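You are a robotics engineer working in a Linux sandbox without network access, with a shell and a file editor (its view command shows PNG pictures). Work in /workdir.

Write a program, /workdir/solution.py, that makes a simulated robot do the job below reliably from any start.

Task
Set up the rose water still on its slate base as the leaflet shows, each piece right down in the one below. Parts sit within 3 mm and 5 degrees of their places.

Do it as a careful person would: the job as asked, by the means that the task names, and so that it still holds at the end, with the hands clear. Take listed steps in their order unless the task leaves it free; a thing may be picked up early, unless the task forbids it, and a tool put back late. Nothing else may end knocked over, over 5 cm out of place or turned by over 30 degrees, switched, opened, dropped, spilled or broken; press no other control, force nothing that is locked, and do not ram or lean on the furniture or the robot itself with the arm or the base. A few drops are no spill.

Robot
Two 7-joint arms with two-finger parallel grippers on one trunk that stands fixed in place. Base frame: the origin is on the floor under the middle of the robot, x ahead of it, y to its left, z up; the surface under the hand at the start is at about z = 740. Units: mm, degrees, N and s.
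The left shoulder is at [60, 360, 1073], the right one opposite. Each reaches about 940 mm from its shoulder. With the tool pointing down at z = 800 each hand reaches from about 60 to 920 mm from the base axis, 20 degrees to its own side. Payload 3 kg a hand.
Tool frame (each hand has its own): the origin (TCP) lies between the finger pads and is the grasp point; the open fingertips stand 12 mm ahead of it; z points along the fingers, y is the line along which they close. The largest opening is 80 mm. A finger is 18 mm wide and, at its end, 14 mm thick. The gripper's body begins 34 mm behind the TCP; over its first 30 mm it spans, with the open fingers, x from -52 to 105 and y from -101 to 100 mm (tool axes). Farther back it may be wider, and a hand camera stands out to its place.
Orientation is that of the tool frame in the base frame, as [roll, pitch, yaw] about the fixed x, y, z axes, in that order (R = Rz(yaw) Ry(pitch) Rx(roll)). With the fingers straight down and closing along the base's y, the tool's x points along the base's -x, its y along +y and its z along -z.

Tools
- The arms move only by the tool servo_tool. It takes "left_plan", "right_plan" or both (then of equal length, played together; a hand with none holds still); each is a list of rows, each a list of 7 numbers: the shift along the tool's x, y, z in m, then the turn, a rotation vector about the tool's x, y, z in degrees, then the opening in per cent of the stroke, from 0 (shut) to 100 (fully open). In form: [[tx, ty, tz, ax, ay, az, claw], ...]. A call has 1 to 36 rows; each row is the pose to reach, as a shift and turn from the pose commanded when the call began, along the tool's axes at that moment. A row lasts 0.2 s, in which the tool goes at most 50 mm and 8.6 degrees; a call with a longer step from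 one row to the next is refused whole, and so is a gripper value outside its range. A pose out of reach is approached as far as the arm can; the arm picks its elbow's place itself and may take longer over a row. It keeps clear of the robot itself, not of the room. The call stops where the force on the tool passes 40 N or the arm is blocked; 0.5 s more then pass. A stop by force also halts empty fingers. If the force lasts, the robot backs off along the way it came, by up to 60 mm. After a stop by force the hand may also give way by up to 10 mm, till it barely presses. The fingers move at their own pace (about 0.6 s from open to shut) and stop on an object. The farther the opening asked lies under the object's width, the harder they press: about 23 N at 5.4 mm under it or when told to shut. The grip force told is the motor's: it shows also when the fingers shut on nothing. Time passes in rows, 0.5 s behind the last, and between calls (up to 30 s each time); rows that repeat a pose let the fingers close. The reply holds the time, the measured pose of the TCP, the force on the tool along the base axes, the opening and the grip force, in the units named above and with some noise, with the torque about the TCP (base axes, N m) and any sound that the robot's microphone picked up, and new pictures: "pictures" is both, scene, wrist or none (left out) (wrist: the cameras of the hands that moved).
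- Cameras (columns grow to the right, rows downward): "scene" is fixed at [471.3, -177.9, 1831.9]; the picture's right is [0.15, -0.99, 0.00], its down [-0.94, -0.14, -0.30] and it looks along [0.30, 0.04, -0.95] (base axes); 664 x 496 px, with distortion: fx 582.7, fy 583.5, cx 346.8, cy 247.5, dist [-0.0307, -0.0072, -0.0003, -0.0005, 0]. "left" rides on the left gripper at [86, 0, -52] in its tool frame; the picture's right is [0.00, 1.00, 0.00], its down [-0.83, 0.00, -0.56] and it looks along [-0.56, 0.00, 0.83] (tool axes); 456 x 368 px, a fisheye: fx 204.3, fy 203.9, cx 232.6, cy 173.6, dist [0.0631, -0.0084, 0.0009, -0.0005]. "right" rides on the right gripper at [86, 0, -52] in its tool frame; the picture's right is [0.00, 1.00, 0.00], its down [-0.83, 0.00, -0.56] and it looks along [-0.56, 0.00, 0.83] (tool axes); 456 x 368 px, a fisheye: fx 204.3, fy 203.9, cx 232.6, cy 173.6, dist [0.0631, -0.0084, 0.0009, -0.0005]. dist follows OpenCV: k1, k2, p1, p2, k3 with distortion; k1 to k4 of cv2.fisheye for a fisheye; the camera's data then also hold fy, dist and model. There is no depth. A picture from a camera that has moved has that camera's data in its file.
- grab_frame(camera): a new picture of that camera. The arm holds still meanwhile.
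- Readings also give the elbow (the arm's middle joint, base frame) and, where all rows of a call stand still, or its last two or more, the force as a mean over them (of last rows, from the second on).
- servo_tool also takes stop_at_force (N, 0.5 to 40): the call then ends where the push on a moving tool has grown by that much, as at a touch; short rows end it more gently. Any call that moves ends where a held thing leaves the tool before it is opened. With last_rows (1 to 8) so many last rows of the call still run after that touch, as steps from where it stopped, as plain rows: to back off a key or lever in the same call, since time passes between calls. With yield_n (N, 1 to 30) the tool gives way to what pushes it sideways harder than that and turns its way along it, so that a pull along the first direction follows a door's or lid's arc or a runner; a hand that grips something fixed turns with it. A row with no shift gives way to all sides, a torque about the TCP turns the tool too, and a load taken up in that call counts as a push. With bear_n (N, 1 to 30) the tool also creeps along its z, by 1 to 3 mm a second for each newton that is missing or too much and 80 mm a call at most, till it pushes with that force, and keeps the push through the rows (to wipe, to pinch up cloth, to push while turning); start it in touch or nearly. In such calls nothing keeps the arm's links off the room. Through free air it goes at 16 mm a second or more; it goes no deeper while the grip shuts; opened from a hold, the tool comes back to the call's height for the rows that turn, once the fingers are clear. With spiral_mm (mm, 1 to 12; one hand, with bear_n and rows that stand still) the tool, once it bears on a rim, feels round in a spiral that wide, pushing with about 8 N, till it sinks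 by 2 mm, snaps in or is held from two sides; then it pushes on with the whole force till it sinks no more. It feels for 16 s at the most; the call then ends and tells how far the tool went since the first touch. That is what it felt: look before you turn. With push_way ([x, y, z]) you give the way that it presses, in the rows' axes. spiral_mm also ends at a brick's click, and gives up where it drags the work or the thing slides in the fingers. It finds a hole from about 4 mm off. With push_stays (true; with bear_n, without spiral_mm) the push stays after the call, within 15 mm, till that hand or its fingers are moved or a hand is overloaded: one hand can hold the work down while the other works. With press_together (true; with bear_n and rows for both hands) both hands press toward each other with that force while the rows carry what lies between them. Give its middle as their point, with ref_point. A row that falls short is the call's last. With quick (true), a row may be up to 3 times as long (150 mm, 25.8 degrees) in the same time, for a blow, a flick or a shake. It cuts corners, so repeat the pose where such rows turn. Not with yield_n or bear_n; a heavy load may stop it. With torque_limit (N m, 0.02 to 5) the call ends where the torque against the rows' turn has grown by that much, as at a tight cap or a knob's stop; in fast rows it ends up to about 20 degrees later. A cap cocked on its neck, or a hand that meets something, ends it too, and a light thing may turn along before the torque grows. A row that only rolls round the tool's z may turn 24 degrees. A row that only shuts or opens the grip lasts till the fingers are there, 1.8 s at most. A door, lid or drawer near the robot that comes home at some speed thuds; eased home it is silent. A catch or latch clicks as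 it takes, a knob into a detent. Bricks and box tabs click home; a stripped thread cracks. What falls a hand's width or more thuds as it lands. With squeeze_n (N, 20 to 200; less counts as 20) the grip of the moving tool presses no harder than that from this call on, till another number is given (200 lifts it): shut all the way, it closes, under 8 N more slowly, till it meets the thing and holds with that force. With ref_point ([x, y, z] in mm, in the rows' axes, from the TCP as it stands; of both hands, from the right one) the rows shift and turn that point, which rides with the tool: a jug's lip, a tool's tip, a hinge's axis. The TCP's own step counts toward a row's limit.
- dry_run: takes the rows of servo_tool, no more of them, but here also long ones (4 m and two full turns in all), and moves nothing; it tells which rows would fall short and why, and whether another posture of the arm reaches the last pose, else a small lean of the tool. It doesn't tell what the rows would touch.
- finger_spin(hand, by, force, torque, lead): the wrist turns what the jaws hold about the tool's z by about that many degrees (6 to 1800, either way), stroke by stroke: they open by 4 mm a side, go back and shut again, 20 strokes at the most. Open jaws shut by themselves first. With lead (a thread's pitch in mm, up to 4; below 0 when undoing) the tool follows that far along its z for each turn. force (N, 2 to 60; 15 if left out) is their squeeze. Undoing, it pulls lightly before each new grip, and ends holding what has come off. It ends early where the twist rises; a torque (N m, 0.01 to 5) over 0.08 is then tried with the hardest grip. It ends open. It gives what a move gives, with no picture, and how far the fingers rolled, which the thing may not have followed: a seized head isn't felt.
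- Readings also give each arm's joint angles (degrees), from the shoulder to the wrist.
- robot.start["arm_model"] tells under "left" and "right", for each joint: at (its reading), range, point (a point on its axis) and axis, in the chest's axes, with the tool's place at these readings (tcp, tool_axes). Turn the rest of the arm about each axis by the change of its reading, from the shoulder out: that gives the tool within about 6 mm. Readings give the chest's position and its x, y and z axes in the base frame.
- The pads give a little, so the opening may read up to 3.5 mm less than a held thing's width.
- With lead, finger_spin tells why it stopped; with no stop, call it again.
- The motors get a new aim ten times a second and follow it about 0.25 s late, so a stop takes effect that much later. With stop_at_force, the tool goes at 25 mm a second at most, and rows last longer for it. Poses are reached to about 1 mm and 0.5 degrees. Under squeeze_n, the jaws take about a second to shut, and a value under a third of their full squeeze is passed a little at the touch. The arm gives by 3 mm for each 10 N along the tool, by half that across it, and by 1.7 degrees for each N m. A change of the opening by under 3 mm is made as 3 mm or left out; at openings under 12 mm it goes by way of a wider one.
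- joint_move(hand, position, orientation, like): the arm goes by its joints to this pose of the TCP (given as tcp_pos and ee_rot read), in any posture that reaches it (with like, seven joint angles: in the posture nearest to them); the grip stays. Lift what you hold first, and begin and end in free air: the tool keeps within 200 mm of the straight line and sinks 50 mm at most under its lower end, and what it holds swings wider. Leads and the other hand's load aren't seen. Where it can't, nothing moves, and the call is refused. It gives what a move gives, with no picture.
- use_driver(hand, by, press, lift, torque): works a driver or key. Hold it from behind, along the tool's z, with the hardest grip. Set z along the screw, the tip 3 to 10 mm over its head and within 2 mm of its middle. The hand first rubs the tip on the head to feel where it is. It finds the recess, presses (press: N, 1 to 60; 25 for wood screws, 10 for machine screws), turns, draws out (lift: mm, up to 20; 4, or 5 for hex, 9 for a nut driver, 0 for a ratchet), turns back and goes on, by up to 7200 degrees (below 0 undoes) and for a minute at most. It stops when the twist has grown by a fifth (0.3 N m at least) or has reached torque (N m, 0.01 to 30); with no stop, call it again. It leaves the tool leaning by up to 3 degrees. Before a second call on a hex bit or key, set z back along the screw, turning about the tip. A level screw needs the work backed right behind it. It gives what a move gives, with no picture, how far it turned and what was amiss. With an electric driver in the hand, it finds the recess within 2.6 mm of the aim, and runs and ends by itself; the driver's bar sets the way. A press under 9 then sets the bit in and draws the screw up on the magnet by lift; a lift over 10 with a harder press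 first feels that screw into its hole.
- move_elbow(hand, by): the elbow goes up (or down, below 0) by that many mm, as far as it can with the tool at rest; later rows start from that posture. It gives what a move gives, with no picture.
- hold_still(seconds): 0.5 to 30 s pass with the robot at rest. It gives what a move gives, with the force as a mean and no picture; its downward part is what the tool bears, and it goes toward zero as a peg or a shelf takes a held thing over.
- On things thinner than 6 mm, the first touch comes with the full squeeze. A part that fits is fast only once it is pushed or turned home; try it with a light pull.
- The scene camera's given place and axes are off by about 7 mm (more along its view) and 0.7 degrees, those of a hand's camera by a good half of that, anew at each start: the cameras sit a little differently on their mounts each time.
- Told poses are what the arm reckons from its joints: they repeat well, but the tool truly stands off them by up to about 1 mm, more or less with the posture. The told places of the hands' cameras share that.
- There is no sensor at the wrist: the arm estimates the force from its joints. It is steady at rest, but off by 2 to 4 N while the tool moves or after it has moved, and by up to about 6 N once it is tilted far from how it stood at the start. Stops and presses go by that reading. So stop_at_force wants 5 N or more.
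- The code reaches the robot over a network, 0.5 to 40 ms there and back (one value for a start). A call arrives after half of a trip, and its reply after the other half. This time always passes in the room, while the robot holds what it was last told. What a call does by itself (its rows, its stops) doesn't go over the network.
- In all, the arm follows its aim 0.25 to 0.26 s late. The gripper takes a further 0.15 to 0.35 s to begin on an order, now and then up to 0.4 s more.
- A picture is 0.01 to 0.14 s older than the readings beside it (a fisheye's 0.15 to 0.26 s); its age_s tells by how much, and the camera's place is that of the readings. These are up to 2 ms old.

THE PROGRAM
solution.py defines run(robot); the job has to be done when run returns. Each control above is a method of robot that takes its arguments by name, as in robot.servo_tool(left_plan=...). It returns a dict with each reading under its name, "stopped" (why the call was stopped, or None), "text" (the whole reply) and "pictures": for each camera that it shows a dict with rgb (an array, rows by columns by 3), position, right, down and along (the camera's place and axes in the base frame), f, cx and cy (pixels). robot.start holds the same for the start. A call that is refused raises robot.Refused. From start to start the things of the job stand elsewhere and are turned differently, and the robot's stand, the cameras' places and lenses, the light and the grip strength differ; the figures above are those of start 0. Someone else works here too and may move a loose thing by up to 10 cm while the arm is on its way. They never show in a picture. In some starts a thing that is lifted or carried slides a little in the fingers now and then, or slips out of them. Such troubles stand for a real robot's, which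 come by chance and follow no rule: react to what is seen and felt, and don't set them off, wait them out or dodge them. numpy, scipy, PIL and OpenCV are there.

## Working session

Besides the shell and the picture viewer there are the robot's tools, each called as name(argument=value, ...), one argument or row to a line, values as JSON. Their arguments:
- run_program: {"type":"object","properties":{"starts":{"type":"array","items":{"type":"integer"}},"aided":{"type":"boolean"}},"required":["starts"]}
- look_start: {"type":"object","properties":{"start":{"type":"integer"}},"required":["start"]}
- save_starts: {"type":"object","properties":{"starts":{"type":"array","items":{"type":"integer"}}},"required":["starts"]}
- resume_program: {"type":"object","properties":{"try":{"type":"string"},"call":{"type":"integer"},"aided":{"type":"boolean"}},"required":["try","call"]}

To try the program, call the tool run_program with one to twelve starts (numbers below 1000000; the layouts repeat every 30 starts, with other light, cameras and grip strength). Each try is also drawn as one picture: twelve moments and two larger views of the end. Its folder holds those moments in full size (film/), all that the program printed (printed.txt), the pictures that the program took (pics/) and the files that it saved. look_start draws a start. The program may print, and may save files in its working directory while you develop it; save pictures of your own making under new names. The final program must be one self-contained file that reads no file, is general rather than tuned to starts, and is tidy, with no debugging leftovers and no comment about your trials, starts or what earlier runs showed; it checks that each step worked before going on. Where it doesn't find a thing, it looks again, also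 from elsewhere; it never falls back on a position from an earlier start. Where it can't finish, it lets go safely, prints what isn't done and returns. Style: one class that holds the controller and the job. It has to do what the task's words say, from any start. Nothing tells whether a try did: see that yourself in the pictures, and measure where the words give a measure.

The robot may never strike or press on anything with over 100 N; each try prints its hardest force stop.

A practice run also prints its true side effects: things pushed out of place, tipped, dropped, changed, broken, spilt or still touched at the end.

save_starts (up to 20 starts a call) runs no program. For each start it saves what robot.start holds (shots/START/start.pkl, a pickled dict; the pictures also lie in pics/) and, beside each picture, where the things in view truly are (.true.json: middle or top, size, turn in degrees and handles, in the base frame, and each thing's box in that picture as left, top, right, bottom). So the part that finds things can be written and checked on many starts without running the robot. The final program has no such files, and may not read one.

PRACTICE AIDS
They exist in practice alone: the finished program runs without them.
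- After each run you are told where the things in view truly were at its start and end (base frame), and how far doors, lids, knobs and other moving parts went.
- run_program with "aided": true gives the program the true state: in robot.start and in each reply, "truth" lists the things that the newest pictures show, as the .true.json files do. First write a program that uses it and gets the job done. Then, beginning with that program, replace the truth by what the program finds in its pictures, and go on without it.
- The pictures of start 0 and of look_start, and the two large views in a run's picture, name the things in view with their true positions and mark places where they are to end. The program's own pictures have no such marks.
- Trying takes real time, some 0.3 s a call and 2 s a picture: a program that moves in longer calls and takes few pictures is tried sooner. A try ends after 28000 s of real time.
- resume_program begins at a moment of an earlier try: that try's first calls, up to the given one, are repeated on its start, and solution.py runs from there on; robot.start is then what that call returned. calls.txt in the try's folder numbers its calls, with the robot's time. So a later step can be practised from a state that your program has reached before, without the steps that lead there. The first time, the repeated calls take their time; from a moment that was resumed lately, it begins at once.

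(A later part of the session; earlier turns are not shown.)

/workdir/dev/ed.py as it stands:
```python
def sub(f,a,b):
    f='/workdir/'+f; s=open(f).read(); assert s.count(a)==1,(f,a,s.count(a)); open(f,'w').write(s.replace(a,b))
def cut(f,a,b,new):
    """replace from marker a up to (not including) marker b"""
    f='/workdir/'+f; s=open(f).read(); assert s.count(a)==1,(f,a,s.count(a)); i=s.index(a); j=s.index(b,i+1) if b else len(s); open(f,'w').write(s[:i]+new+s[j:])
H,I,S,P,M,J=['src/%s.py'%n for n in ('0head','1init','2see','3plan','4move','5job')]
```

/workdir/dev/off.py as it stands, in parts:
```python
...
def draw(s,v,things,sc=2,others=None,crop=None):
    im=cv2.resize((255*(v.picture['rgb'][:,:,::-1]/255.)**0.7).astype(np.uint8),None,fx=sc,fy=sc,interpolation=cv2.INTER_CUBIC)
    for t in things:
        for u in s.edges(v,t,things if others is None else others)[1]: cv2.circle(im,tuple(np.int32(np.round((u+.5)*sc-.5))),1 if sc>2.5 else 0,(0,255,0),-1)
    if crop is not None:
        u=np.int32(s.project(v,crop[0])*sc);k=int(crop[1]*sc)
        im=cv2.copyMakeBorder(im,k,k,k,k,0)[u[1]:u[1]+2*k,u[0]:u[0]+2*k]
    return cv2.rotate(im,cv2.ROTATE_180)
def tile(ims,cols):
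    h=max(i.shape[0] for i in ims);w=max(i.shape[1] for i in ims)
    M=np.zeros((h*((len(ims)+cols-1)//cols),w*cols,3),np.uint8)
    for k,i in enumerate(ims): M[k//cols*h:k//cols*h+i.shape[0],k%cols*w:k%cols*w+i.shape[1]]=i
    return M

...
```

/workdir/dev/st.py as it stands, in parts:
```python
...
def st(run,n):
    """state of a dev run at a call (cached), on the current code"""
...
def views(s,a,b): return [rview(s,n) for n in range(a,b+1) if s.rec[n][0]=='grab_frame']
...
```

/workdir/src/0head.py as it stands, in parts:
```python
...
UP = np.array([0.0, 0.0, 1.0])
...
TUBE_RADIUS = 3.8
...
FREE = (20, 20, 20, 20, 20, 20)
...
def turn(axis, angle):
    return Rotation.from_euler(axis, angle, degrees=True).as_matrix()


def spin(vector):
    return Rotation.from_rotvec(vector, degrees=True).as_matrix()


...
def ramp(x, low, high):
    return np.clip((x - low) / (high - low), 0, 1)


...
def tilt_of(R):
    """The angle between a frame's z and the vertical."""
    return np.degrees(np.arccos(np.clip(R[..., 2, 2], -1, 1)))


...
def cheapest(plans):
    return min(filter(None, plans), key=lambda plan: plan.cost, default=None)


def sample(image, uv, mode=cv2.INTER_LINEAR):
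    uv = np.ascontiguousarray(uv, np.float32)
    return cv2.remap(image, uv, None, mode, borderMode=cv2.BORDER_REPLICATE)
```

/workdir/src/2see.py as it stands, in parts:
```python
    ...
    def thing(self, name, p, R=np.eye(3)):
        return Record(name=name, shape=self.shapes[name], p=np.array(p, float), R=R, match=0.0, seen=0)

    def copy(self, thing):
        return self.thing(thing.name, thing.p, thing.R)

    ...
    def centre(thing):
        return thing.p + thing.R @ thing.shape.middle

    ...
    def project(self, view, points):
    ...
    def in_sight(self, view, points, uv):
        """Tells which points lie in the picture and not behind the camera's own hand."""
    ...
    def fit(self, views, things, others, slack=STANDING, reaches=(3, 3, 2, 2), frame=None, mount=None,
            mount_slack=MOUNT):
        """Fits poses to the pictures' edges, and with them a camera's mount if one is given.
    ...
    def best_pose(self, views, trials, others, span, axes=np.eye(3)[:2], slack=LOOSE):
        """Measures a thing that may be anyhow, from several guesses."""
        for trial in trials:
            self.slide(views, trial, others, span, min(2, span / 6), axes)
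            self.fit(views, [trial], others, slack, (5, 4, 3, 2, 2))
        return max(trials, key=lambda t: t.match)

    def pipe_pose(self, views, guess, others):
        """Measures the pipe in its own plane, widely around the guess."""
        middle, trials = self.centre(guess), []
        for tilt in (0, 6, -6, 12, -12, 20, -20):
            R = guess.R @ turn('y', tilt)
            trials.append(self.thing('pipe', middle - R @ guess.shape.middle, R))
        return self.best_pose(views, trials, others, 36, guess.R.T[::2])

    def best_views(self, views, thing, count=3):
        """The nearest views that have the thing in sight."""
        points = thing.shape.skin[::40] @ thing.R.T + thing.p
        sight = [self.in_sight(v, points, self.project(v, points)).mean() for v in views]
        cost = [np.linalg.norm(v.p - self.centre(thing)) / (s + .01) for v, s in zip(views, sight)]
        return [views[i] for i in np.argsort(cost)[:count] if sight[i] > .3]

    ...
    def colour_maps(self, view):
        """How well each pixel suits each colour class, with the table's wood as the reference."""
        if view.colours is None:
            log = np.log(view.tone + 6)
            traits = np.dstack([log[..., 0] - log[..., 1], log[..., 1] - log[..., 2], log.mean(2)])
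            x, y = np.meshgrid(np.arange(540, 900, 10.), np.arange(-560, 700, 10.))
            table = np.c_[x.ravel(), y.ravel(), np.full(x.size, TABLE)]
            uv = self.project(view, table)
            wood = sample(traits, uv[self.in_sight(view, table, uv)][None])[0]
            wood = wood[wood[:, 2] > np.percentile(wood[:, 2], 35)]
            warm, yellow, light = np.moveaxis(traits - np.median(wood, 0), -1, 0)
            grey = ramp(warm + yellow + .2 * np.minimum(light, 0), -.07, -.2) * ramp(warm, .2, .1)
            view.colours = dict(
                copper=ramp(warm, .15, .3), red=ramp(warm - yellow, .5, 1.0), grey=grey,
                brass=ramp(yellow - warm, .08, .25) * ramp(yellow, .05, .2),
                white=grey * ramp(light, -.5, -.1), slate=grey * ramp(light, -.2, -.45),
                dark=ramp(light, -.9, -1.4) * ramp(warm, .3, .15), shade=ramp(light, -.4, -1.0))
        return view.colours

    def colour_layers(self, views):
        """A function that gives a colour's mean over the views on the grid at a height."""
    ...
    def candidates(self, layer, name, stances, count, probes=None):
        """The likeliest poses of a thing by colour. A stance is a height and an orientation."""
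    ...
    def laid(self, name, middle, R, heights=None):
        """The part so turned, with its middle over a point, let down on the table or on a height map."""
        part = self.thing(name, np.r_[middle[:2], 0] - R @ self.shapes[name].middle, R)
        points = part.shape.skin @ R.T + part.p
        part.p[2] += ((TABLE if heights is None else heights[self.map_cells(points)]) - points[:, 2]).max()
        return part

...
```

View /tmp/a.png

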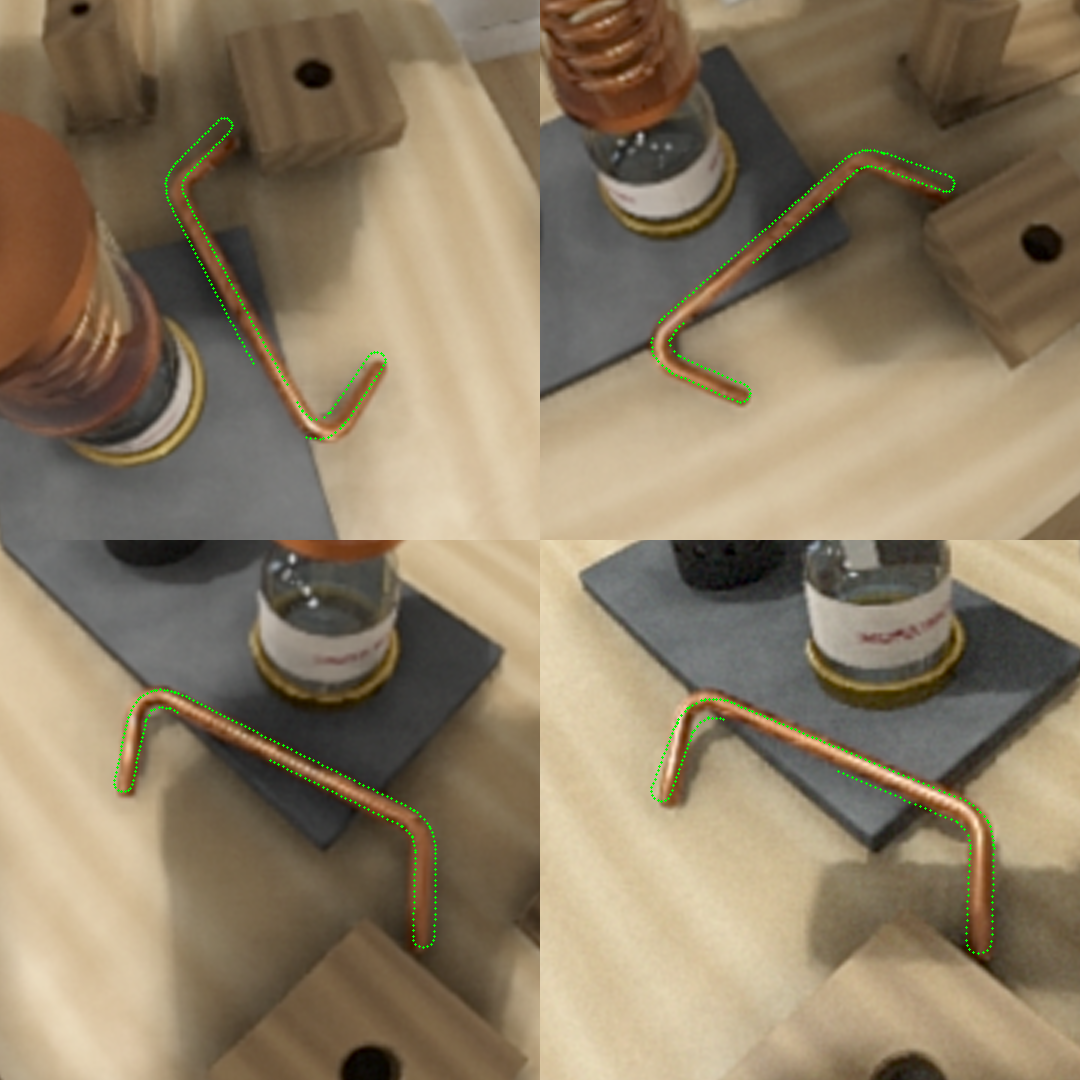

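```bash
cd /workdir/dev; sed -n '/^ *1[0-9][0-9]\//,/^243/p' ../runs/024_start5/log.txt | grep -v 'tea li\|stove' | tail -52 | cut -c1-150; cat > g2.py <<'E'
from st import *
s=st('024_start3',263); print({k:t.p for k,t in s.things.items()})
s=st('024_start5',243)
V=views(s,232,243); print(len(V))
T=[s.things[n] for n in ('pipe','onion head','coil cooler')]
for t in T: print(t.p)
cv2.imwrite('/tmp/a.png',tile([draw(s,v,[],4,None,(s.centre(T[0])-[0,0,25],70)) for v in V[-4:]],2))
E
python3 g2.py
```

```text
138/54  253s petal  press  d[-0.3 0.1 0.1] r[0.1 -0.2 0.0] m0.65 n173
141/55  256s petal  placed d[0.4 0.1 -1.3] r[-0.2 -0.8 0.0] m0.77 n291 at[675.9 135.6 873.7]
141/55  256s onion  plan   [832.3 407.1 740.0] left lean 0 cost 0.0 yaw -48->-48 
143/56  260s onion  hover  d[-0.3 -0.3 -0.0] r[-0.0 -0.0 0.0] m0.67 n162
145/57  265s onion  low    d[0.1 0.4 -0.0] r[-0.0 -0.0 0.0] m0.72 n173
147/58  267s onion  grip   d[-0.4 -0.5 0.0] r[0.0 -0.0 0.0] m0.72 n135 at[831.5 406.2 740.0] gap 16.6 80.0 F 24 0
154/61  279s onion  load   d[-0.4 -0.1 0.7] r[-0.1 0.1 0.0] m0.71 n133
154/61  279s petal  seat   d[-0.5 -0.0 -0.0] r[-0.0 -0.0 0.0] m0.67 n649
156/61  285s onion  press  d[0.7 -0.3 0.9] r[0.2 0.2 -0.0] m0.72 n135
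159/62  288s onion  placed d[1.9 0.1 0.7] r[-0.2 -1.2 0.0] m0.69 n159 at[676.8 136.0 921.7]
159/62  288s bottle plan   [568.9 34.1 740.0] left lean -6 cost 3.6 yaw 12->24 
161/63  291s bottle hover  d[-0.3 -0.6 0.0] r[0.0 -0.0 0.0] m0.64 n191
163/64  297s bottle low    d[0.3 1.0 0.0] r[0.0 0.0 0.0] m0.68 n162
165/65  298s bottle grip   d[-0.3 0.3 -0.0] r[0.0 0.0 -0.0] m0.78 n130 at[568.3 33.8 740.0] gap 53.6 80.0 F 27 0
170/67  308s bottle load   d[0.1 0.3 -0.2] r[0.0 0.2 -0.0] m0.66 n134
170/67  308s large  seat   d[-1.2 0.5 -0.0] r[-0.0 0.0 0.0] m0.90 n296
172/67  319s bottle press  d[0.6 -0.1 0.2] r[-0.1 -0.3 0.0] m0.78 n130
175/68  322s bottle placed d[0.8 0.2 1.0] r[0.5 -0.9 0.0] m0.73 n191 at[792.1 108.2 757.0]
175/68  322s coil c plan   [840.3 -83.6 740.0] right lean 24 cost 7.8 yaw 45->25 
179/69  332s coil c hover  d[0.4 -0.0 -0.0] r[0.0 -0.0 0.0] m0.63 n261
181/70  336s coil c low    d[-0.7 0.8 -0.0] r[0.0 -0.0 0.0] m0.54 n176
183/71  338s coil c grip   d[0.5 0.7 0.0] r[-0.0 -0.0 -0.0] m0.69 n166 at[841.1 -82.9 740.0] gap 68.4 53.6 F 0 24
188/73  346s coil c load   d[0.3 0.1 0.6] r[-0.0 -0.2 -0.0] m0.70 n164
188/73  346s bottle seat   d[0.1 1.2 0.0] r[0.0 -0.0 0.0] m0.63 n380
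190/73  354s coil c press  d[0.4 -0.0 0.8] r[0.0 -0.0 0.0] m0.69 n166
193/74  357s coil c placed d[0.2 -0.4 0.2] r[0.4 -0.5 0.0] m0.74 n261 at[792.2 108.7 824.9]
193/74  357s pipe   plan   [727.1 -158.1 752.0] left lean 18 cost 4.3 yaw -113->-23 
197/75  368s pipe   hover  d[-1.1 -0.5 0.0] r[-0.0 0.0 0.0] m0.88 n170
199/76  373s pipe   low    d[-0.7 1.5 -0.0] r[-0.0 0.0 -0.9] m0.75 n42
201/77  374s pipe   grip   d[0.2 -0.1 0.1] r[-0.0 0.0 0.0] m0.22 n42 at[726.2 -158.7 752.1] gap 7.6 68.6 F 42 0
203/77  377s !! test drop of the pipe at [ 725. -148.  786.]
208/78  387s !! truth swan neck pipe [730.0, -160.0, 802.0] tilt 11
224/85  405s slate  there  d[-0.5 -0.3 0.0] r[-0.0 -0.0 0.2] m0.80 n412
224/85  405s onion  there  d[0.1 -1.1 0.0] r[0.0 0.0 -0.0] m0.62 n265
224/85  405s coil c there  d[-0.9 -0.8 0.0] r[0.0 -0.0 0.0] m0.64 n521
224/85  405s rose   there  d[0.5 -0.8 0.0] r[-0.0 -0.0 -0.0] m0.56 n27
224/85  405s pipe   there  d[-2.8 -2.6 -0.0] r[0.0 -0.0 -0.8] m0.23 n678
224/85  405s glass  there  d[0.5 -1.5 0.0] r[-0.0 0.0 -0.0] m0.62 n548
224/85  405s cooler there  d[0.2 -1.1 -0.0] r[0.0 0.0 0.1] m0.71 n299
224/85  405s pipe   found  [737.0 -162.0 752.0] m0.56 axis [-0.0 -0.0 57.3]
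224/85  405s pipe   plan   [737.0 -162.0 752.0] right lean 16 cost 5.0 yaw 65->158 
226/86  409s pipe   hover  d[-2.0 3.4 0.0] r[-0.0 -0.0 2.9] m0.66 n132
228/87  413s pipe   low    d[-0.4 -0.6 0.0] r[0.0 0.0 -0.2] m0.67 n121
230/88  415s pipe   grip   d[-0.3 0.2 -0.1] r[0.0 0.0 -0.1] m0.32 n78 at[734.6 -158.4 751.9] gap 80.0 8.0 F 0 41
237/90  428s onion  seat   d[-0.4 -0.4 0.0] r[-0.0 -0.0 0.0] m0.54 n221
237/90  428s coil c seat   d[-1.8 -0.3 0.0] r[0.0 0.0 -0.0] m0.62 n431
238/91  428s !! watch [ 0.4  1.  -2.3  0.1  0.1 -0.1]
238/91  428s pipe   load   d[-0.7 -1.8 0.7] r[-0.1 -0.2 0.0] m0.71 n326
240/91  433s pipe   press  d[0.0 -0.5 14.5] r[-0.4 -0.2 0.1] m0.32 n78
242/92  434s onion  seat   d[0.2 -0.1 0.0] r[-0.0 -0.0 0.0] m0.53 n216
242/92  434s coil c seat   d[-0.1 -0.0 0.0] r[-0.0 -0.0 -0.0] m0.59 n427
243/93  434s !! watch [ 0.7  1.  -1.4  0.   0.1 -0. ]
{'slate': array([744.71, 104.79, 740.  ]), 'leaflet': array([ 854.41, -245.54,  740.  ]), 'small ring': array([745.18, 160.09, 756.  ]), 'large ring': array([745.85,  40.1 , 756.  ]), 'boiler': array([744.73, 159.87, 793.  ]), 'coil cooler': array([746.54,  40.74, 824.7 ]), 'onion head': array([745.19, 159.4 , 921.  ]), 'petal column': array([744.9 , 159.39, 875.  ]), 'pipe rest': array([930.19, 570.26, 740.  ]), 'stove sleeve': array([744.66, 158.61, 756.  ]), 'tea light': array([745.8 , 160.91, 756.  ]), 'bottle': array([745.43,  40.84, 756.  ]), 'glass dome': array([802.06, 656.58, 740.  ]), 'cooler block': array([631.57, -85.48, 740.  ]), 'rose': array([637.25, 680.08, 740.  ]), 'pipe': array([636.93, -25.53, 751.57])}
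5
[732.65 121.65 943.9 ]
[675.81 135.29 921.  ]
[790.28 108.29 824.7 ]
```

View /tmp/a.png

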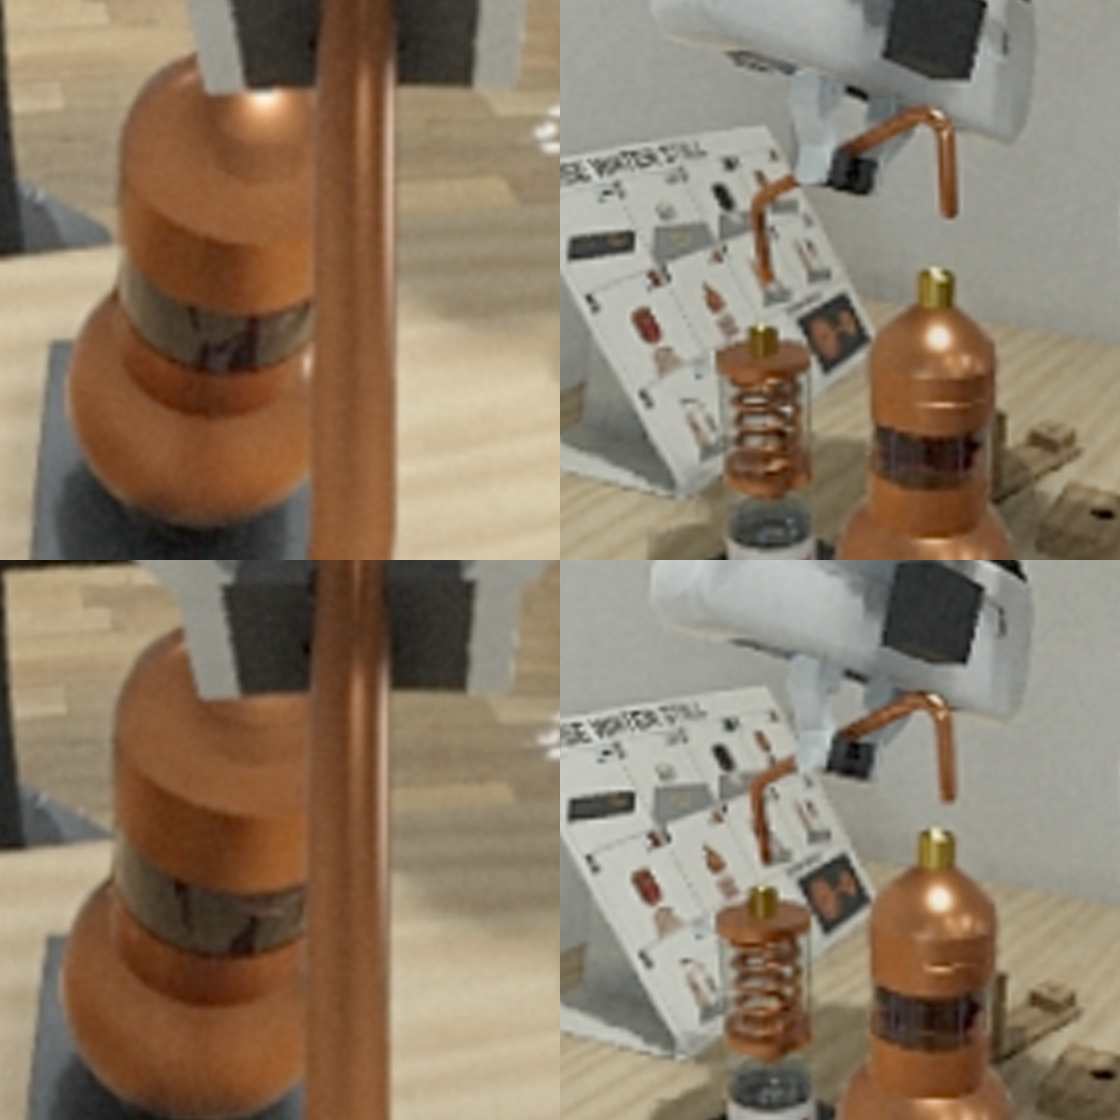

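```bash
cd /workdir; for k in 7 9; do echo == $k; awk '/test drop/{f=1} f' runs/024_start$k/log.txt | grep -v ' there \| watch \| seat \|rose' | awk '/ press | load /{c++; if(c>4) next} !/ press | load /{c=0} 1' | cut -c1-150 | head -75; done; echo == 5;  awk '/sit right/{f=1} f' runs/024_start5/log.txt | grep -v ' there \| watch \| seat \|rose' | cut -c1-190 | head -24
```

```text
== 7
216/82  384s !! test drop of the pipe at [652.   8. 823.]
220/83  392s !! truth swan neck pipe [685.0, -14.0, 754.0] tilt 72
241/93  423s pipe   close  [637.9 -25.8 749.4] m0.53 axis [54.3 17.6 5.0]
241/93  423s pipe   close  [706.7 -134.8 772.8] m0.17 axis [-38.3 39.0 -17.2]
241/93  423s pipe   fallen [637.9 -25.8 749.4] m0.53 axis [54.3 17.6 5.0]
241/93  423s pipe   plan   [637.9 -25.8 749.4] right lean -16 cost 17.3 yaw 16->123 
243/94  433s pipe   hover  d[0.0 -1.0 -0.0] r[-0.0 0.0 -0.7] m0.54 n168
245/95  441s pipe   low    d[-2.2 0.7 -0.0] r[-0.0 0.0 -2.1] m0.68 n63
247/96  442s pipe   grip   d[-0.3 0.9 -0.1] r[-0.0 -0.0 -0.0] m0.19 n9 at[637.7 -26.0 749.3] gap 79.6 6.6 F 0 31
252/98  454s pipe   offer  d[5.0 5.6 -2.1] r[1.6 5.6 4.1] m0.68 n206
255/100  458s pipe   offer  d[1.5 -3.1 -4.4] r[1.5 -0.0 -0.9] m0.62 n189
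261/100  468s !! the second hand missed the pipe
286/108  510s pipe   plan   [638.2 -25.6 749.3] right lean -16 cost 18.2 yaw 15->121 
288/109  517s pipe   hover  d[-0.3 8.0 0.0] r[0.0 -0.0 -0.9] m0.55 n163
290/110  524s pipe   low    d[1.6 -0.2 0.0] r[-0.0 -0.0 -0.2] m0.70 n57
292/111  525s pipe   grip   d[-0.0 0.1 -0.0] r[-0.0 0.0 0.0] m0.09 n7 at[637.9 -17.5 749.3] gap 79.6 6.2 F 0 31
297/113  537s pipe   offer  d[1.5 -1.4 0.5] r[-1.8 4.1 5.6] m0.52 n197
300/115  542s pipe   offer  d[-0.6 1.0 3.0] r[-1.2 0.0 -1.3] m0.77 n297
314/119  568s pipe   load   d[0.4 -4.1 -1.8] r[-1.2 -0.3 0.3] m0.57 n311
316/119  574s pipe   press  d[0.1 0.2 14.2] r[0.1 -0.1 0.2] m0.24 n79
319/121  576s pipe   load   d[-0.1 0.4 -0.1] r[-0.3 -0.1 0.1] m0.61 n308
321/121  580s pipe   press  d[0.5 0.3 13.6] r[-0.2 -0.4 0.3] m0.24 n79
392/161  691s !! the pipe did not go into its seat
425/172  752s pipe   close  [665.4 -208.9 737.6] m0.59 axis [-52.1 23.8 1.9]
425/172  752s pipe   close  [613.1 -322.9 764.7] m0.17 axis [3.3 56.4 -9.5]
425/172  752s pipe   close  [627.8 -64.8 771.5] m0.25 axis [52.1 -23.8 -1.8]
425/172  752s pipe   fallen [665.4 -208.9 737.6] m0.59 axis [-52.1 23.8 1.9]
425/172  752s pipe   plan   [665.4 -208.9 737.6] right lean -8 cost 28.3 yaw -25->-30 [662.7 -264.7 743.8]
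427/173  766s pipe   hover  d[0.9 0.4 0.0] r[-0.0 0.0 0.3] m0.60 n231
429/174  773s pipe   low    d[-2.8 1.1 0.0] r[0.0 0.0 -0.2] m0.35 n225
432/174  778s !! the fingers did not close on the pipe
452/182  804s pipe   plan   [666.3 -208.6 737.6] right lean 8 cost 28.4 yaw 156->30 [577.3 -264.7 743.8]
456/183  820s pipe   hover  d[-3.8 -10.6 0.0] r[-0.0 0.0 -2.1] m0.46 n233
459/184  829s pipe   low    d[-6.2 0.7 0.0] r[-0.0 0.0 -1.3] m0.25 n153
462/184  834s !! the fingers did not close on the pipe
482/192  860s pipe   plan   [662.5 -219.1 737.6] left lean -8 cost 29.0 yaw -26->-30 [662.7 -264.7 743.8]
485/193  877s pipe   hover  d[1.2 2.5 0.0] r[-0.0 0.0 1.2] m0.68 n231
487/194  885s pipe   low    d[-2.6 -0.1 -0.0] r[0.0 -0.0 -0.0] m0.43 n226
489/195  886s pipe   grip   d[-0.2 -0.4 -0.0] r[-0.0 0.0 -0.0] m0.13 n188 at[663.5 -217.1 737.6] gap 7.0 80.0 F 31 0
495/195  899s pipe   plan   [662.7 -264.7 743.8] right lean -20 cost 22.5 yaw 152->123 
499/196  915s pipe   hover  d[1.9 -3.7 -0.0] r[-0.0 -0.0 0.2] m0.45 n224
501/197  922s pipe   low    d[1.7 1.1 0.0] r[0.0 0.0 -0.2] m0.40 n72
503/198  924s pipe   grip   d[0.3 0.3 0.0] r[0.0 -0.0 -0.0] m0.43 n22 at[664.8 -268.0 743.8] gap 21.8 6.6 F 0 31
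509/200  937s pipe   offer  d[2.1 -4.1 -4.1] r[-0.3 -0.0 0.5] m0.82 n257
512/202  941s pipe   offer  d[0.2 -0.8 -0.5] r[-0.4 -1.0 0.2] m0.83 n250
526/206  967s pipe   load   d[-0.3 -0.9 -0.3] r[-0.8 -0.0 0.1] m0.74 n358
528/206  974s pipe   press  d[0.4 0.6 1.3] r[-0.1 -0.1 -0.1] m0.87 n121
530/208  974s pipe   load   d[-0.1 0.2 -0.5] r[-0.5 -0.0 -0.0] m0.67 n357
534/210  978s pipe   placed d[-0.2 0.6 -0.0] r[-0.8 0.3 0.1] m0.82 n430 at[764.4 87.1 916.2]
cpu 116 {'left': [-0.52, 0.46, -4.0, 0.01, -0.18, 0.16], 'right': [-1.68, 2.93, 7.82, 0.09, -0.01, -0.3]}
== 9
226/84  374s !! test drop of the pipe at [ 744. -199.  787.]
231/85  383s !! truth swan neck pipe [751.0, -216.0, 809.0] tilt 3
246/92  401s pipe   found  [754.3 -222.6 752.0] m0.48 axis [0.0 0.0 57.3]
253/95  417s pipe   close  [692.0 -255.6 762.6] m0.28 axis [43.8 1.6 37.0]
253/95  417s pipe   close  [727.7 -183.7 744.9] m0.37 axis [30.1 -40.3 27.5]
253/95  417s pipe   close  [770.0 -59.6 784.0] m0.37 axis [19.2 -53.6 -6.4]
261/98  435s pipe   close  [682.7 -231.3 806.2] m0.29 axis [48.9 -24.9 -16.5]
261/98  435s pipe   close  [811.3 -208.7 765.0] m0.32 axis [-46.4 -1.0 33.6]
261/98  435s pipe   close  [801.4 -323.0 779.1] m0.23 axis [-46.7 32.3 7.9]
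261/98  435s !! not found: pipe
280/106  462s pipe   found  [756.6 -221.0 752.0] m0.49 axis [-0.0 0.0 57.3]
286/109  476s pipe   close  [694.2 -254.2 761.2] m0.28 axis [43.0 1.2 37.9]
286/109  476s pipe   close  [728.6 -178.2 758.7] m0.33 axis [36.3 -40.0 19.2]
286/109  476s pipe   close  [859.8 -133.7 775.0] m0.25 axis [-56.9 5.6 2.9]
297/112  497s pipe   close  [578.5 603.8 780.8] m0.29 axis [54.4 -15.4 9.0]
297/112  497s pipe   close  [596.1 520.6 757.3] m0.23 axis [46.1 14.0 31.0]
297/112  497s pipe   close  [721.4 465.0 807.7] m0.19 axis [-49.0 17.0 -24.4]
297/112  497s !! not found: pipe
326/123  546s pipe   close  [723.5 532.7 770.0] m0.22 axis [-53.5 7.6 19.1]
326/123  546s pipe   close  [712.9 433.6 786.0] m0.22 axis [-42.6 38.2 1.6]
335/126  564s pipe   close  [724.7 -188.9 765.4] m0.32 axis [44.1 -35.1 10.6]
335/126  564s pipe   close  [692.4 -258.3 768.1] m0.31 axis [46.1 7.1 33.3]
335/126  564s pipe   close  [846.2 -293.1 757.7] m0.18 axis [-43.6 37.2 -0.1]
345/129  584s pipe   close  [846.2 -293.1 757.7] m0.18 axis [-43.6 37.2 -0.1]
345/129  584s pipe   close  [708.8 554.8 810.6] m0.25 axis [-40.8 -24.6 -31.8]
345/129  584s pipe   close  [597.6 468.7 773.9] m0.27 axis [40.9 37.1 15.2]
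355/132  603s pipe   close  [698.9 -250.9 759.1] m0.43 axis [43.0 3.5 37.7]
355/132  603s pipe   close  [807.5 -294.8 801.5] m0.25 axis [-23.7 50.1 -14.5]
355/132  603s pipe   close  [750.0 -179.4 723.5] m0.39 axis [20.0 -33.8 41.7]
355/132  603s !! not found: pipe
375/140  632s pipe   found  [754.6 -221.4 752.0] m0.50 axis [0.0 -0.0 57.3]
382/143  649s pipe   close  [696.6 -253.7 760.9] m0.29 axis [43.2 3.9 37.4]
382/143  649s pipe   close  [726.8 -184.1 759.9] m0.39 axis [36.2 -39.9 19.4]
382/143  649s pipe   close  [831.3 -128.7 782.9] m0.35 axis [-52.5 22.4 5.4]
390/146  667s pipe   close  [831.3 -128.7 782.9] m0.35 axis [-52.5 22.4 5.4]
390/146  667s pipe   close  [680.5 -246.9 776.7] m0.36 axis [52.3 4.5 23.1]
390/146  667s pipe   close  [703.4 -139.9 771.1] m0.35 axis [46.4 -17.0 29.0]
390/146  667s !! not found: pipe
409/154  695s pipe   found  [757.1 -222.2 752.0] m0.57 axis [-0.0 0.0 57.3]
409/154  695s pipe   plan   [757.1 -222.2 752.0] right lean 14 cost 1.1 yaw 79->86 
411/155  700s pipe   hover  d[-6.5 -1.3 0.0] r[0.0 0.0 -1.3] m0.48 n142
413/156  704s pipe   low    d[2.2 3.3 0.0] r[-0.0 0.0 -0.7] m0.41 n127
415/157  706s pipe   grip   d[0.2 -0.0 0.0] r[0.0 0.0 -0.1] m0.34 n82 at[750.8 -223.5 752.0] gap 79.9 7.9 F 0 22
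422/160  718s pipe   load   d[-0.1 5.3 0.4] r[-1.0 0.1 -0.2] m0.49 n321
424/160  727s pipe   press  d[0.5 -0.2 -5.5] r[0.1 -0.1 -0.0] m0.34 n82 NOSTOP
426/162  727s pipe   load   d[-0.3 0.2 0.1] r[0.2 0.1 -0.1] m0.49 n322
429/164  730s pipe   load   d[0.0 -0.9 0.2] r[-0.8 0.1 -0.2] m0.55 n321
446/172  760s pipe   press2 d[-0.1 -0.4 -5.2] r[-0.1 -0.4 -0.1] m0.34 n82 NOSTOP
448/174  760s pipe   load   d[-0.3 -0.2 1.1] r[0.3 0.0 0.0] m0.47 n322
451/176  763s pipe   load   d[-0.0 0.4 -0.4] r[-0.1 0.1 -0.1] m0.53 n321
453/176  771s pipe   press  d[0.3 -0.2 -5.3] r[0.1 -0.3 0.1] m0.34 n82 NOSTOP
455/178  771s pipe   load   d[-0.1 0.5 0.4] r[0.5 0.0 0.0] m0.46 n322
480/192  808s pipe   placed d[3.0 -0.4 0.4] r[0.1 -2.7 -0.9] m0.69 n360 at[778.6 3.6 916.6]
cpu 102 {'left': [-1.88, 1.92, 5.75, -0.11, -0.0, 0.14], 'right': [4.5, 3.04, 5.17, -0.42, -0.04, -0.02]}
== 5
602/227  930s !! the pipe does not sit right
625/235  960s pipe   atseat d[21.0 -3.8 -36.1] r[0.4 0.3 0.1] m0.32 n344
625/235  960s pipe   found  [937.9 580.4 752.0] m0.61 axis [-0.0 -0.0 57.3]
625/235  960s !! no way was found to move the pipe
645/243  988s !! no way was found to move the pipe
664/251 1013s pipe   atseat d[-1.0 1.0 -20.9] r[-1.0 -6.8 -0.1] m0.31 n278
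673/254 1035s pipe   close  [701.9 56.7 753.9] m0.46 axis [-4.0 -57.0 -4.4]
673/254 1035s pipe   close  [568.3 24.4 823.1] m0.33 axis [40.0 -5.2 -40.7]
673/254 1035s pipe   close  [709.4 147.1 812.8] m0.53 axis [-47.4 -24.9 -20.3]
673/254 1035s pipe   fallen [709.4 147.1 812.8] m0.53 axis [-47.4 -24.9 -20.3]
673/254 1035s pipe   plan   [709.4 147.1 812.8] right lean -57 cost 28.4 yaw 196->123 
678/255 1057s pipe   hover  d[-1.1 -5.5 -0.0] r[0.0 0.0 -0.8] m0.62 n34
681/255 1066s !! the hand met something on its way down to the pipe
   call 683 stopped in row 6 (right hand): the arm was blocked (forearm on something outside); the commanded pose is now the measured one
683/255 1073s !! the right arm met something on its way
   call 684 stopped in row 2 (right hand): the arm was blocked; the commanded pose is now the measured one
684/255 1074s !! the right arm met something on its way
   call 685 stopped in row 2 (right hand): the arm was blocked (forearm on something outside); the commanded pose is now the measured one
685/255 1075s !! the right arm met something on its way
   call 686 stopped in row 2 (right hand): the arm was blocked; the commanded pose is now the measured one
686/255 1076s !! the right arm met something on its way
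   call 687 stopped in row 2 (right hand): the arm was blocked (forearm on something outside); the commanded pose is now the measured one
687/255 1076s !! the right arm met something on its way
   call 688 stopped in row 2 (right hand): the arm was blocked (forearm on something outside); the commanded pose is now the measured one
```

```bash
cd /workdir/dev; cat > g3.py <<'E'
from st import *
ims=[]
for run,n,a,b,pick in (('024_start3',263,252,263,(-4,-2)),('024_start5',243,238,243,(-2,-1)),('024_start9',253,246,253,(-3,-1))):
    s=st(run,n); V=views(s,a,b)
    for k in pick:
        v=V[k]; c=s.colour_maps(v)['copper']
        ims+= [cv2.rotate(v.picture['rgb'][:,:,::-1].copy(),cv2.ROTATE_180),cv2.rotate(np.uint8(255*np.dstack([c]*3)),cv2.ROTATE_180)]
cv2.imwrite('/tmp/a.png',tile(ims,4))
E
python3 g3.py
```

```text
(no output)
```

View /tmp/a.png

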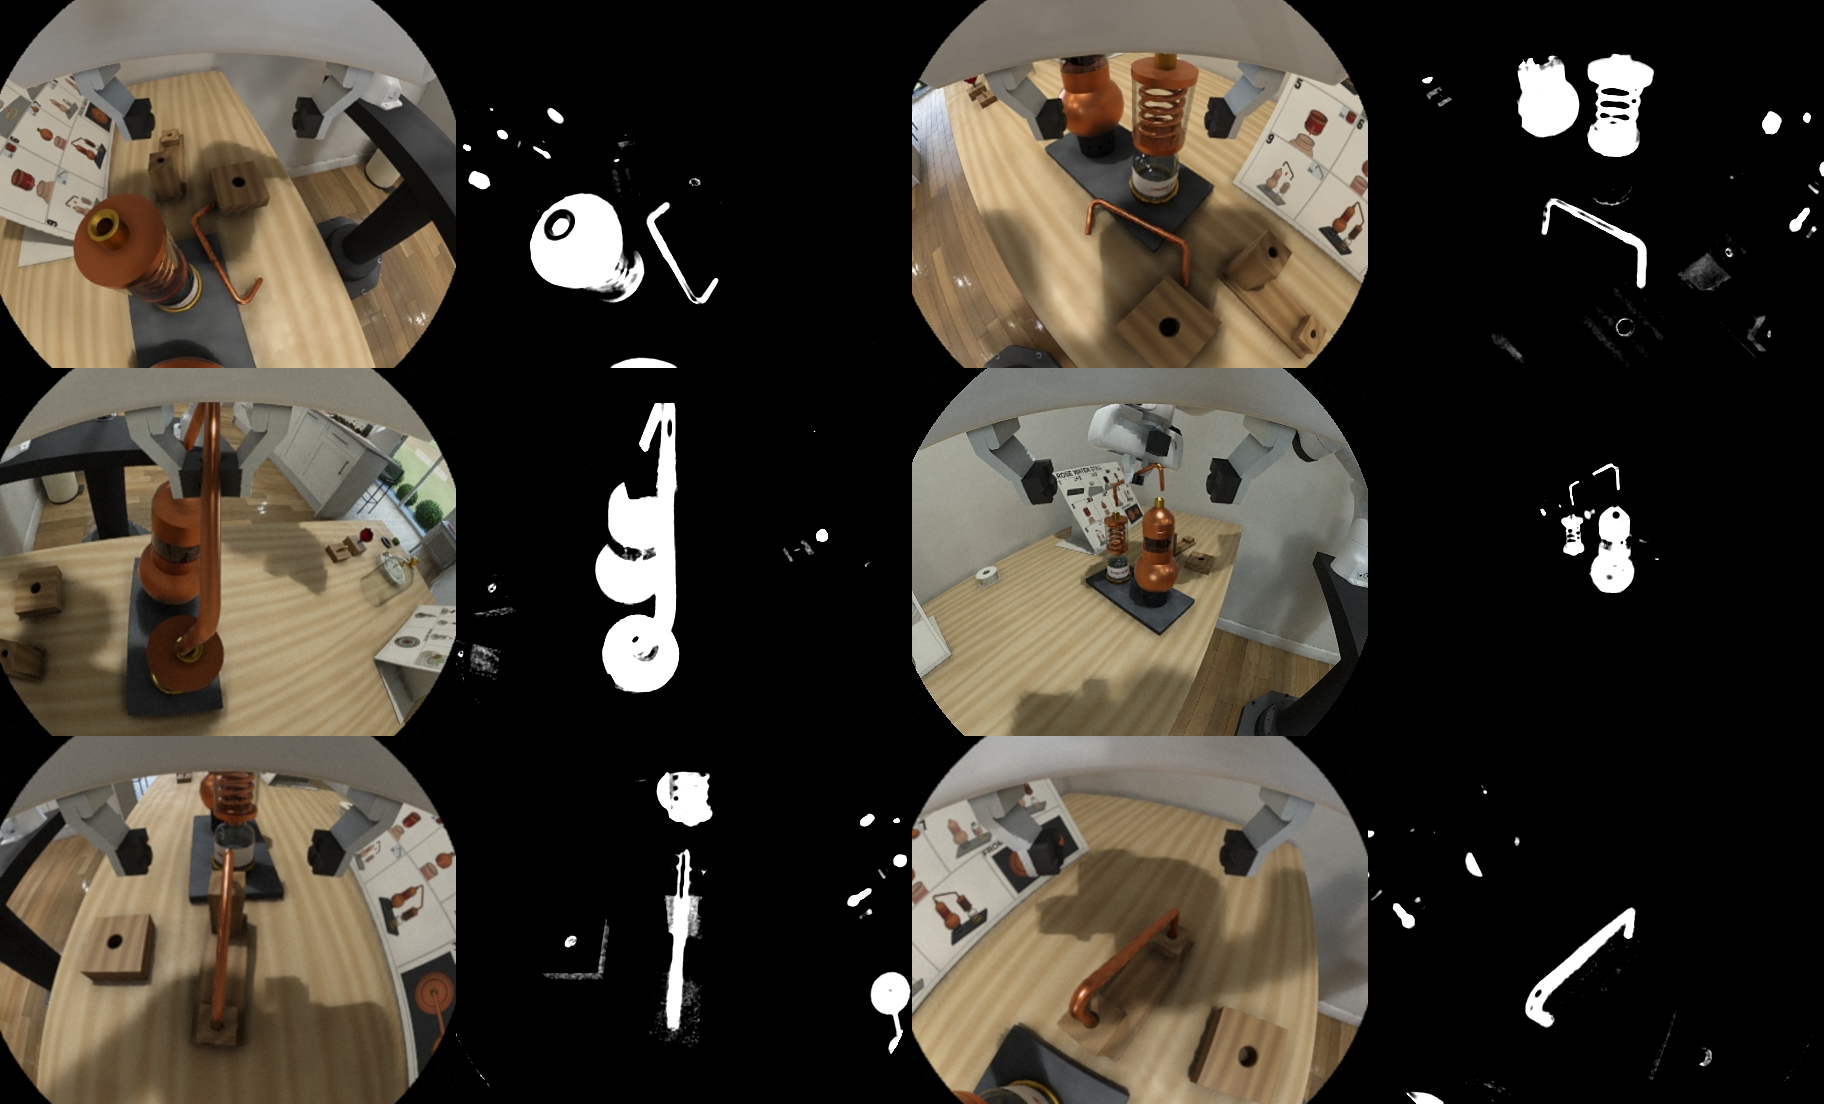

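```bash
cd /workdir/dev; cat > e_.py <<'E'
from ed import *
sub(S,"""                dark=ramp(light, -.9, -1.4) * ramp(warm, .3, .15), shade=ramp(light, -.4, -1.0))
""","""                dark=ramp(light, -.9, -1.4) * ramp(warm, .3, .15), shade=ramp(light, -.4, -1.0))
""")
cut(S,"    def pipe_pose(self","    def best_views",'''    def trace_pipe(self, views, guess, spread):
        """Lays the pipe's centre line along the copper streak in the pictures, by a random search about a guess."""
        shape, random, depths = guess.shape, np.random.default_rng(0), []
        for view in views:
            copper = np.uint8(ndimage.binary_fill_holes(self.colour_maps(view)['copper'] > .6))
            inside, outside = (cv2.distanceTransform(mask, cv2.DIST_L2, 5) for mask in (copper, 1 - copper))
            depths.append((inside - outside) / view.picture['f'])
        p, R = self.centre(guess)[None], guess.R[None]
        for scale in np.geomspace(spread, .7, 20):
            steps = scale * random.normal(size=(30, len(p), 6)) * np.linspace(0, 1, 30)[:, None, None]
            p = (p + steps[..., :3]).reshape(-1, 3)
            R = spin(1.5 * steps[..., 3:].reshape(-1, 3)) @ np.tile(R, (30, 1, 1))
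            points, cost = p[:, None] + (shape.tube[0][1::2] - shape.middle) @ R.transpose(0, 2, 1), 0
            for view, depth in zip(views, depths):
                uv = self.project(view, points)
                off = TUBE_RADIUS - sample(depth, uv) * np.linalg.norm(points - view.p, axis=-1)
                miss = ramp(off, 0, 5 + scale) + .45 * ramp(off, -2, -5)
                cost += np.where(self.in_sight(view, points, uv), miss, .45).mean(1) / len(views)
            best = np.argsort(cost)[:20]
            p, R = p[best], R[best]
        pipe = self.thing('pipe', p[0] - R[0] @ shape.middle, R[0])
        pipe.cost = cost.min()
        return pipe

    def pipe_pose(self, views, guess, others):
        """Measures the pipe in its own plane, widely around the guess."""
        middle, trials = self.centre(guess), []
        for tilt in (0, 6, -6, 12, -12, 20, -20):
            R = guess.R @ turn('y', tilt)
            trials.append(self.thing('pipe', middle - R @ guess.shape.middle, R))
        return self.best_pose(views, trials, others, 36, guess.R.T[::2])

''')
E
python3 e_.py; cat > g4.py <<'E'
from st import *
ims=[]
for run,n,a,b in (('024_start3',260,253,260),('024_start7',241,234,241),('024_start7',425,418,425),('024_start9',253,247,253),('024_start5',673,665,673),('024_start5',238,237,238),('024_start7',314,313,314),('024_start9',422,421,422),('024_start7',526,525,526)):
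    s=st(run,n); V=views(s,a,b); g=s.things.get('pipe')
    T=[x for k in range(a,b+1) for x in (s.rec[k][2].get('truth') or []) if 'swan' in x['name']][-1]
    t0=time.time()
    if len(V)>2:
        points, ways = (values[3::8] for values in s.shapes['pipe'].tube)
        beside = 13 * np.cross(ways, (0, 1, 0))
        probes = [('copper', 1, points), ('copper', -.5, points + beside), ('copper', -.5, points - beside)]
        flat = [turn('z', yaw) @ turn('x', tilt) for yaw in range(0, 360, 10) for tilt in (90,-90,60,-60,120,-120,30,-30,0)]
        stances = [(s.laid('pipe', UP, R).p[2]+lift, R) for R in flat for lift in (0,12,26)]
        G=s.candidates(s.colour_layers(V),'pipe',stances,6,probes)
    else: G=[g]
    t1=time.time()
    F=[s.trace_pipe(V,g,16) for g in G]; t2=time.time()
    print(run,n,len(V),T['centre'],T['tilt'],'%.1f %.1f'%(t1-t0,t2-t1))
    for f in F:
        e=s.copy(f); s.fit(V,[e],[],FREE,(3,2,2))
        print('   ',s.centre(f),'tilt %.0f cost %.2f'%(tilt_of(f.R),f.cost),'| edge',s.centre(e),'tilt %.0f m %.2f'%(tilt_of(e.R),e.match))
    f=cheapest(F)
    ims+=[draw(s,v,[f],1.5,None,(s.centre(f),95)) for v in (V+V)[:3]]
cv2.imwrite('/tmp/a.png',tile(ims,6))
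E
python3 g4.py
```

```text
Still running in the background as job /tmp/bash_jobs.1000/8fb6459f3971 (pid 8036).
```

View /tmp/a.png

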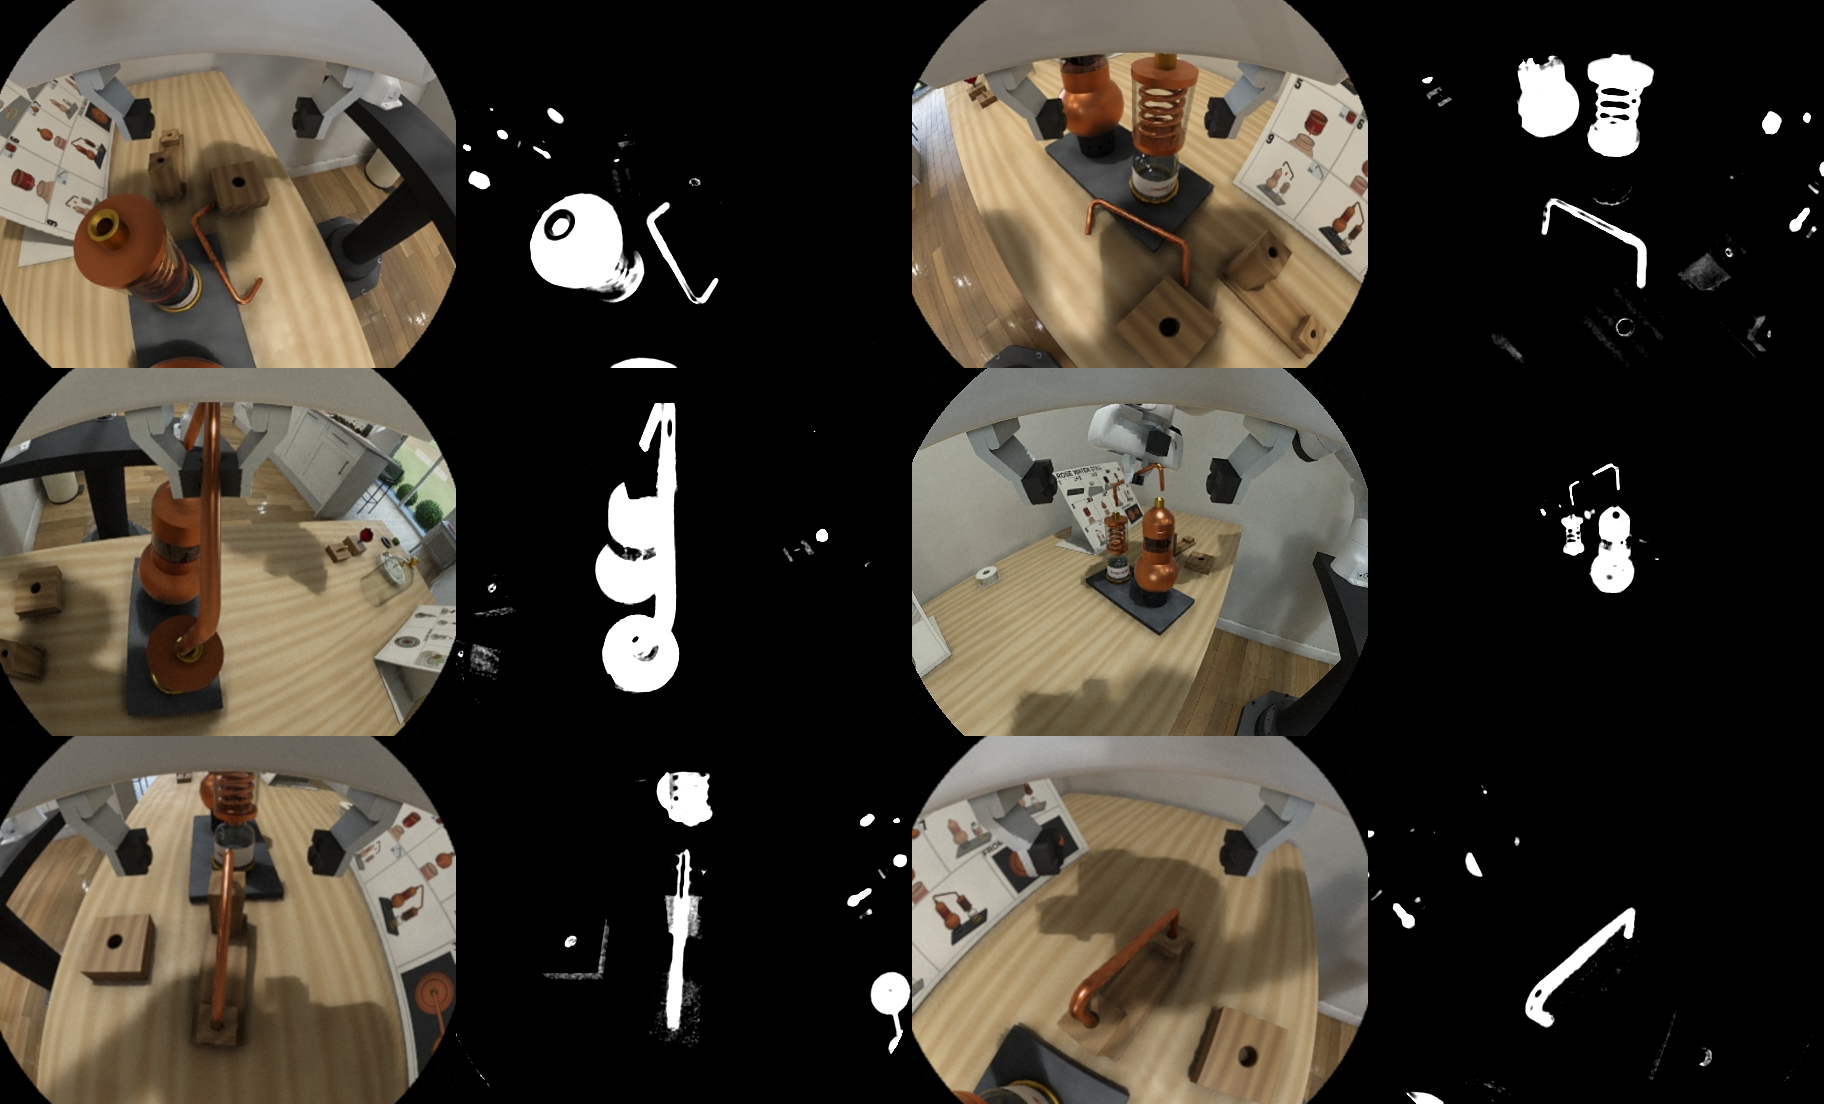

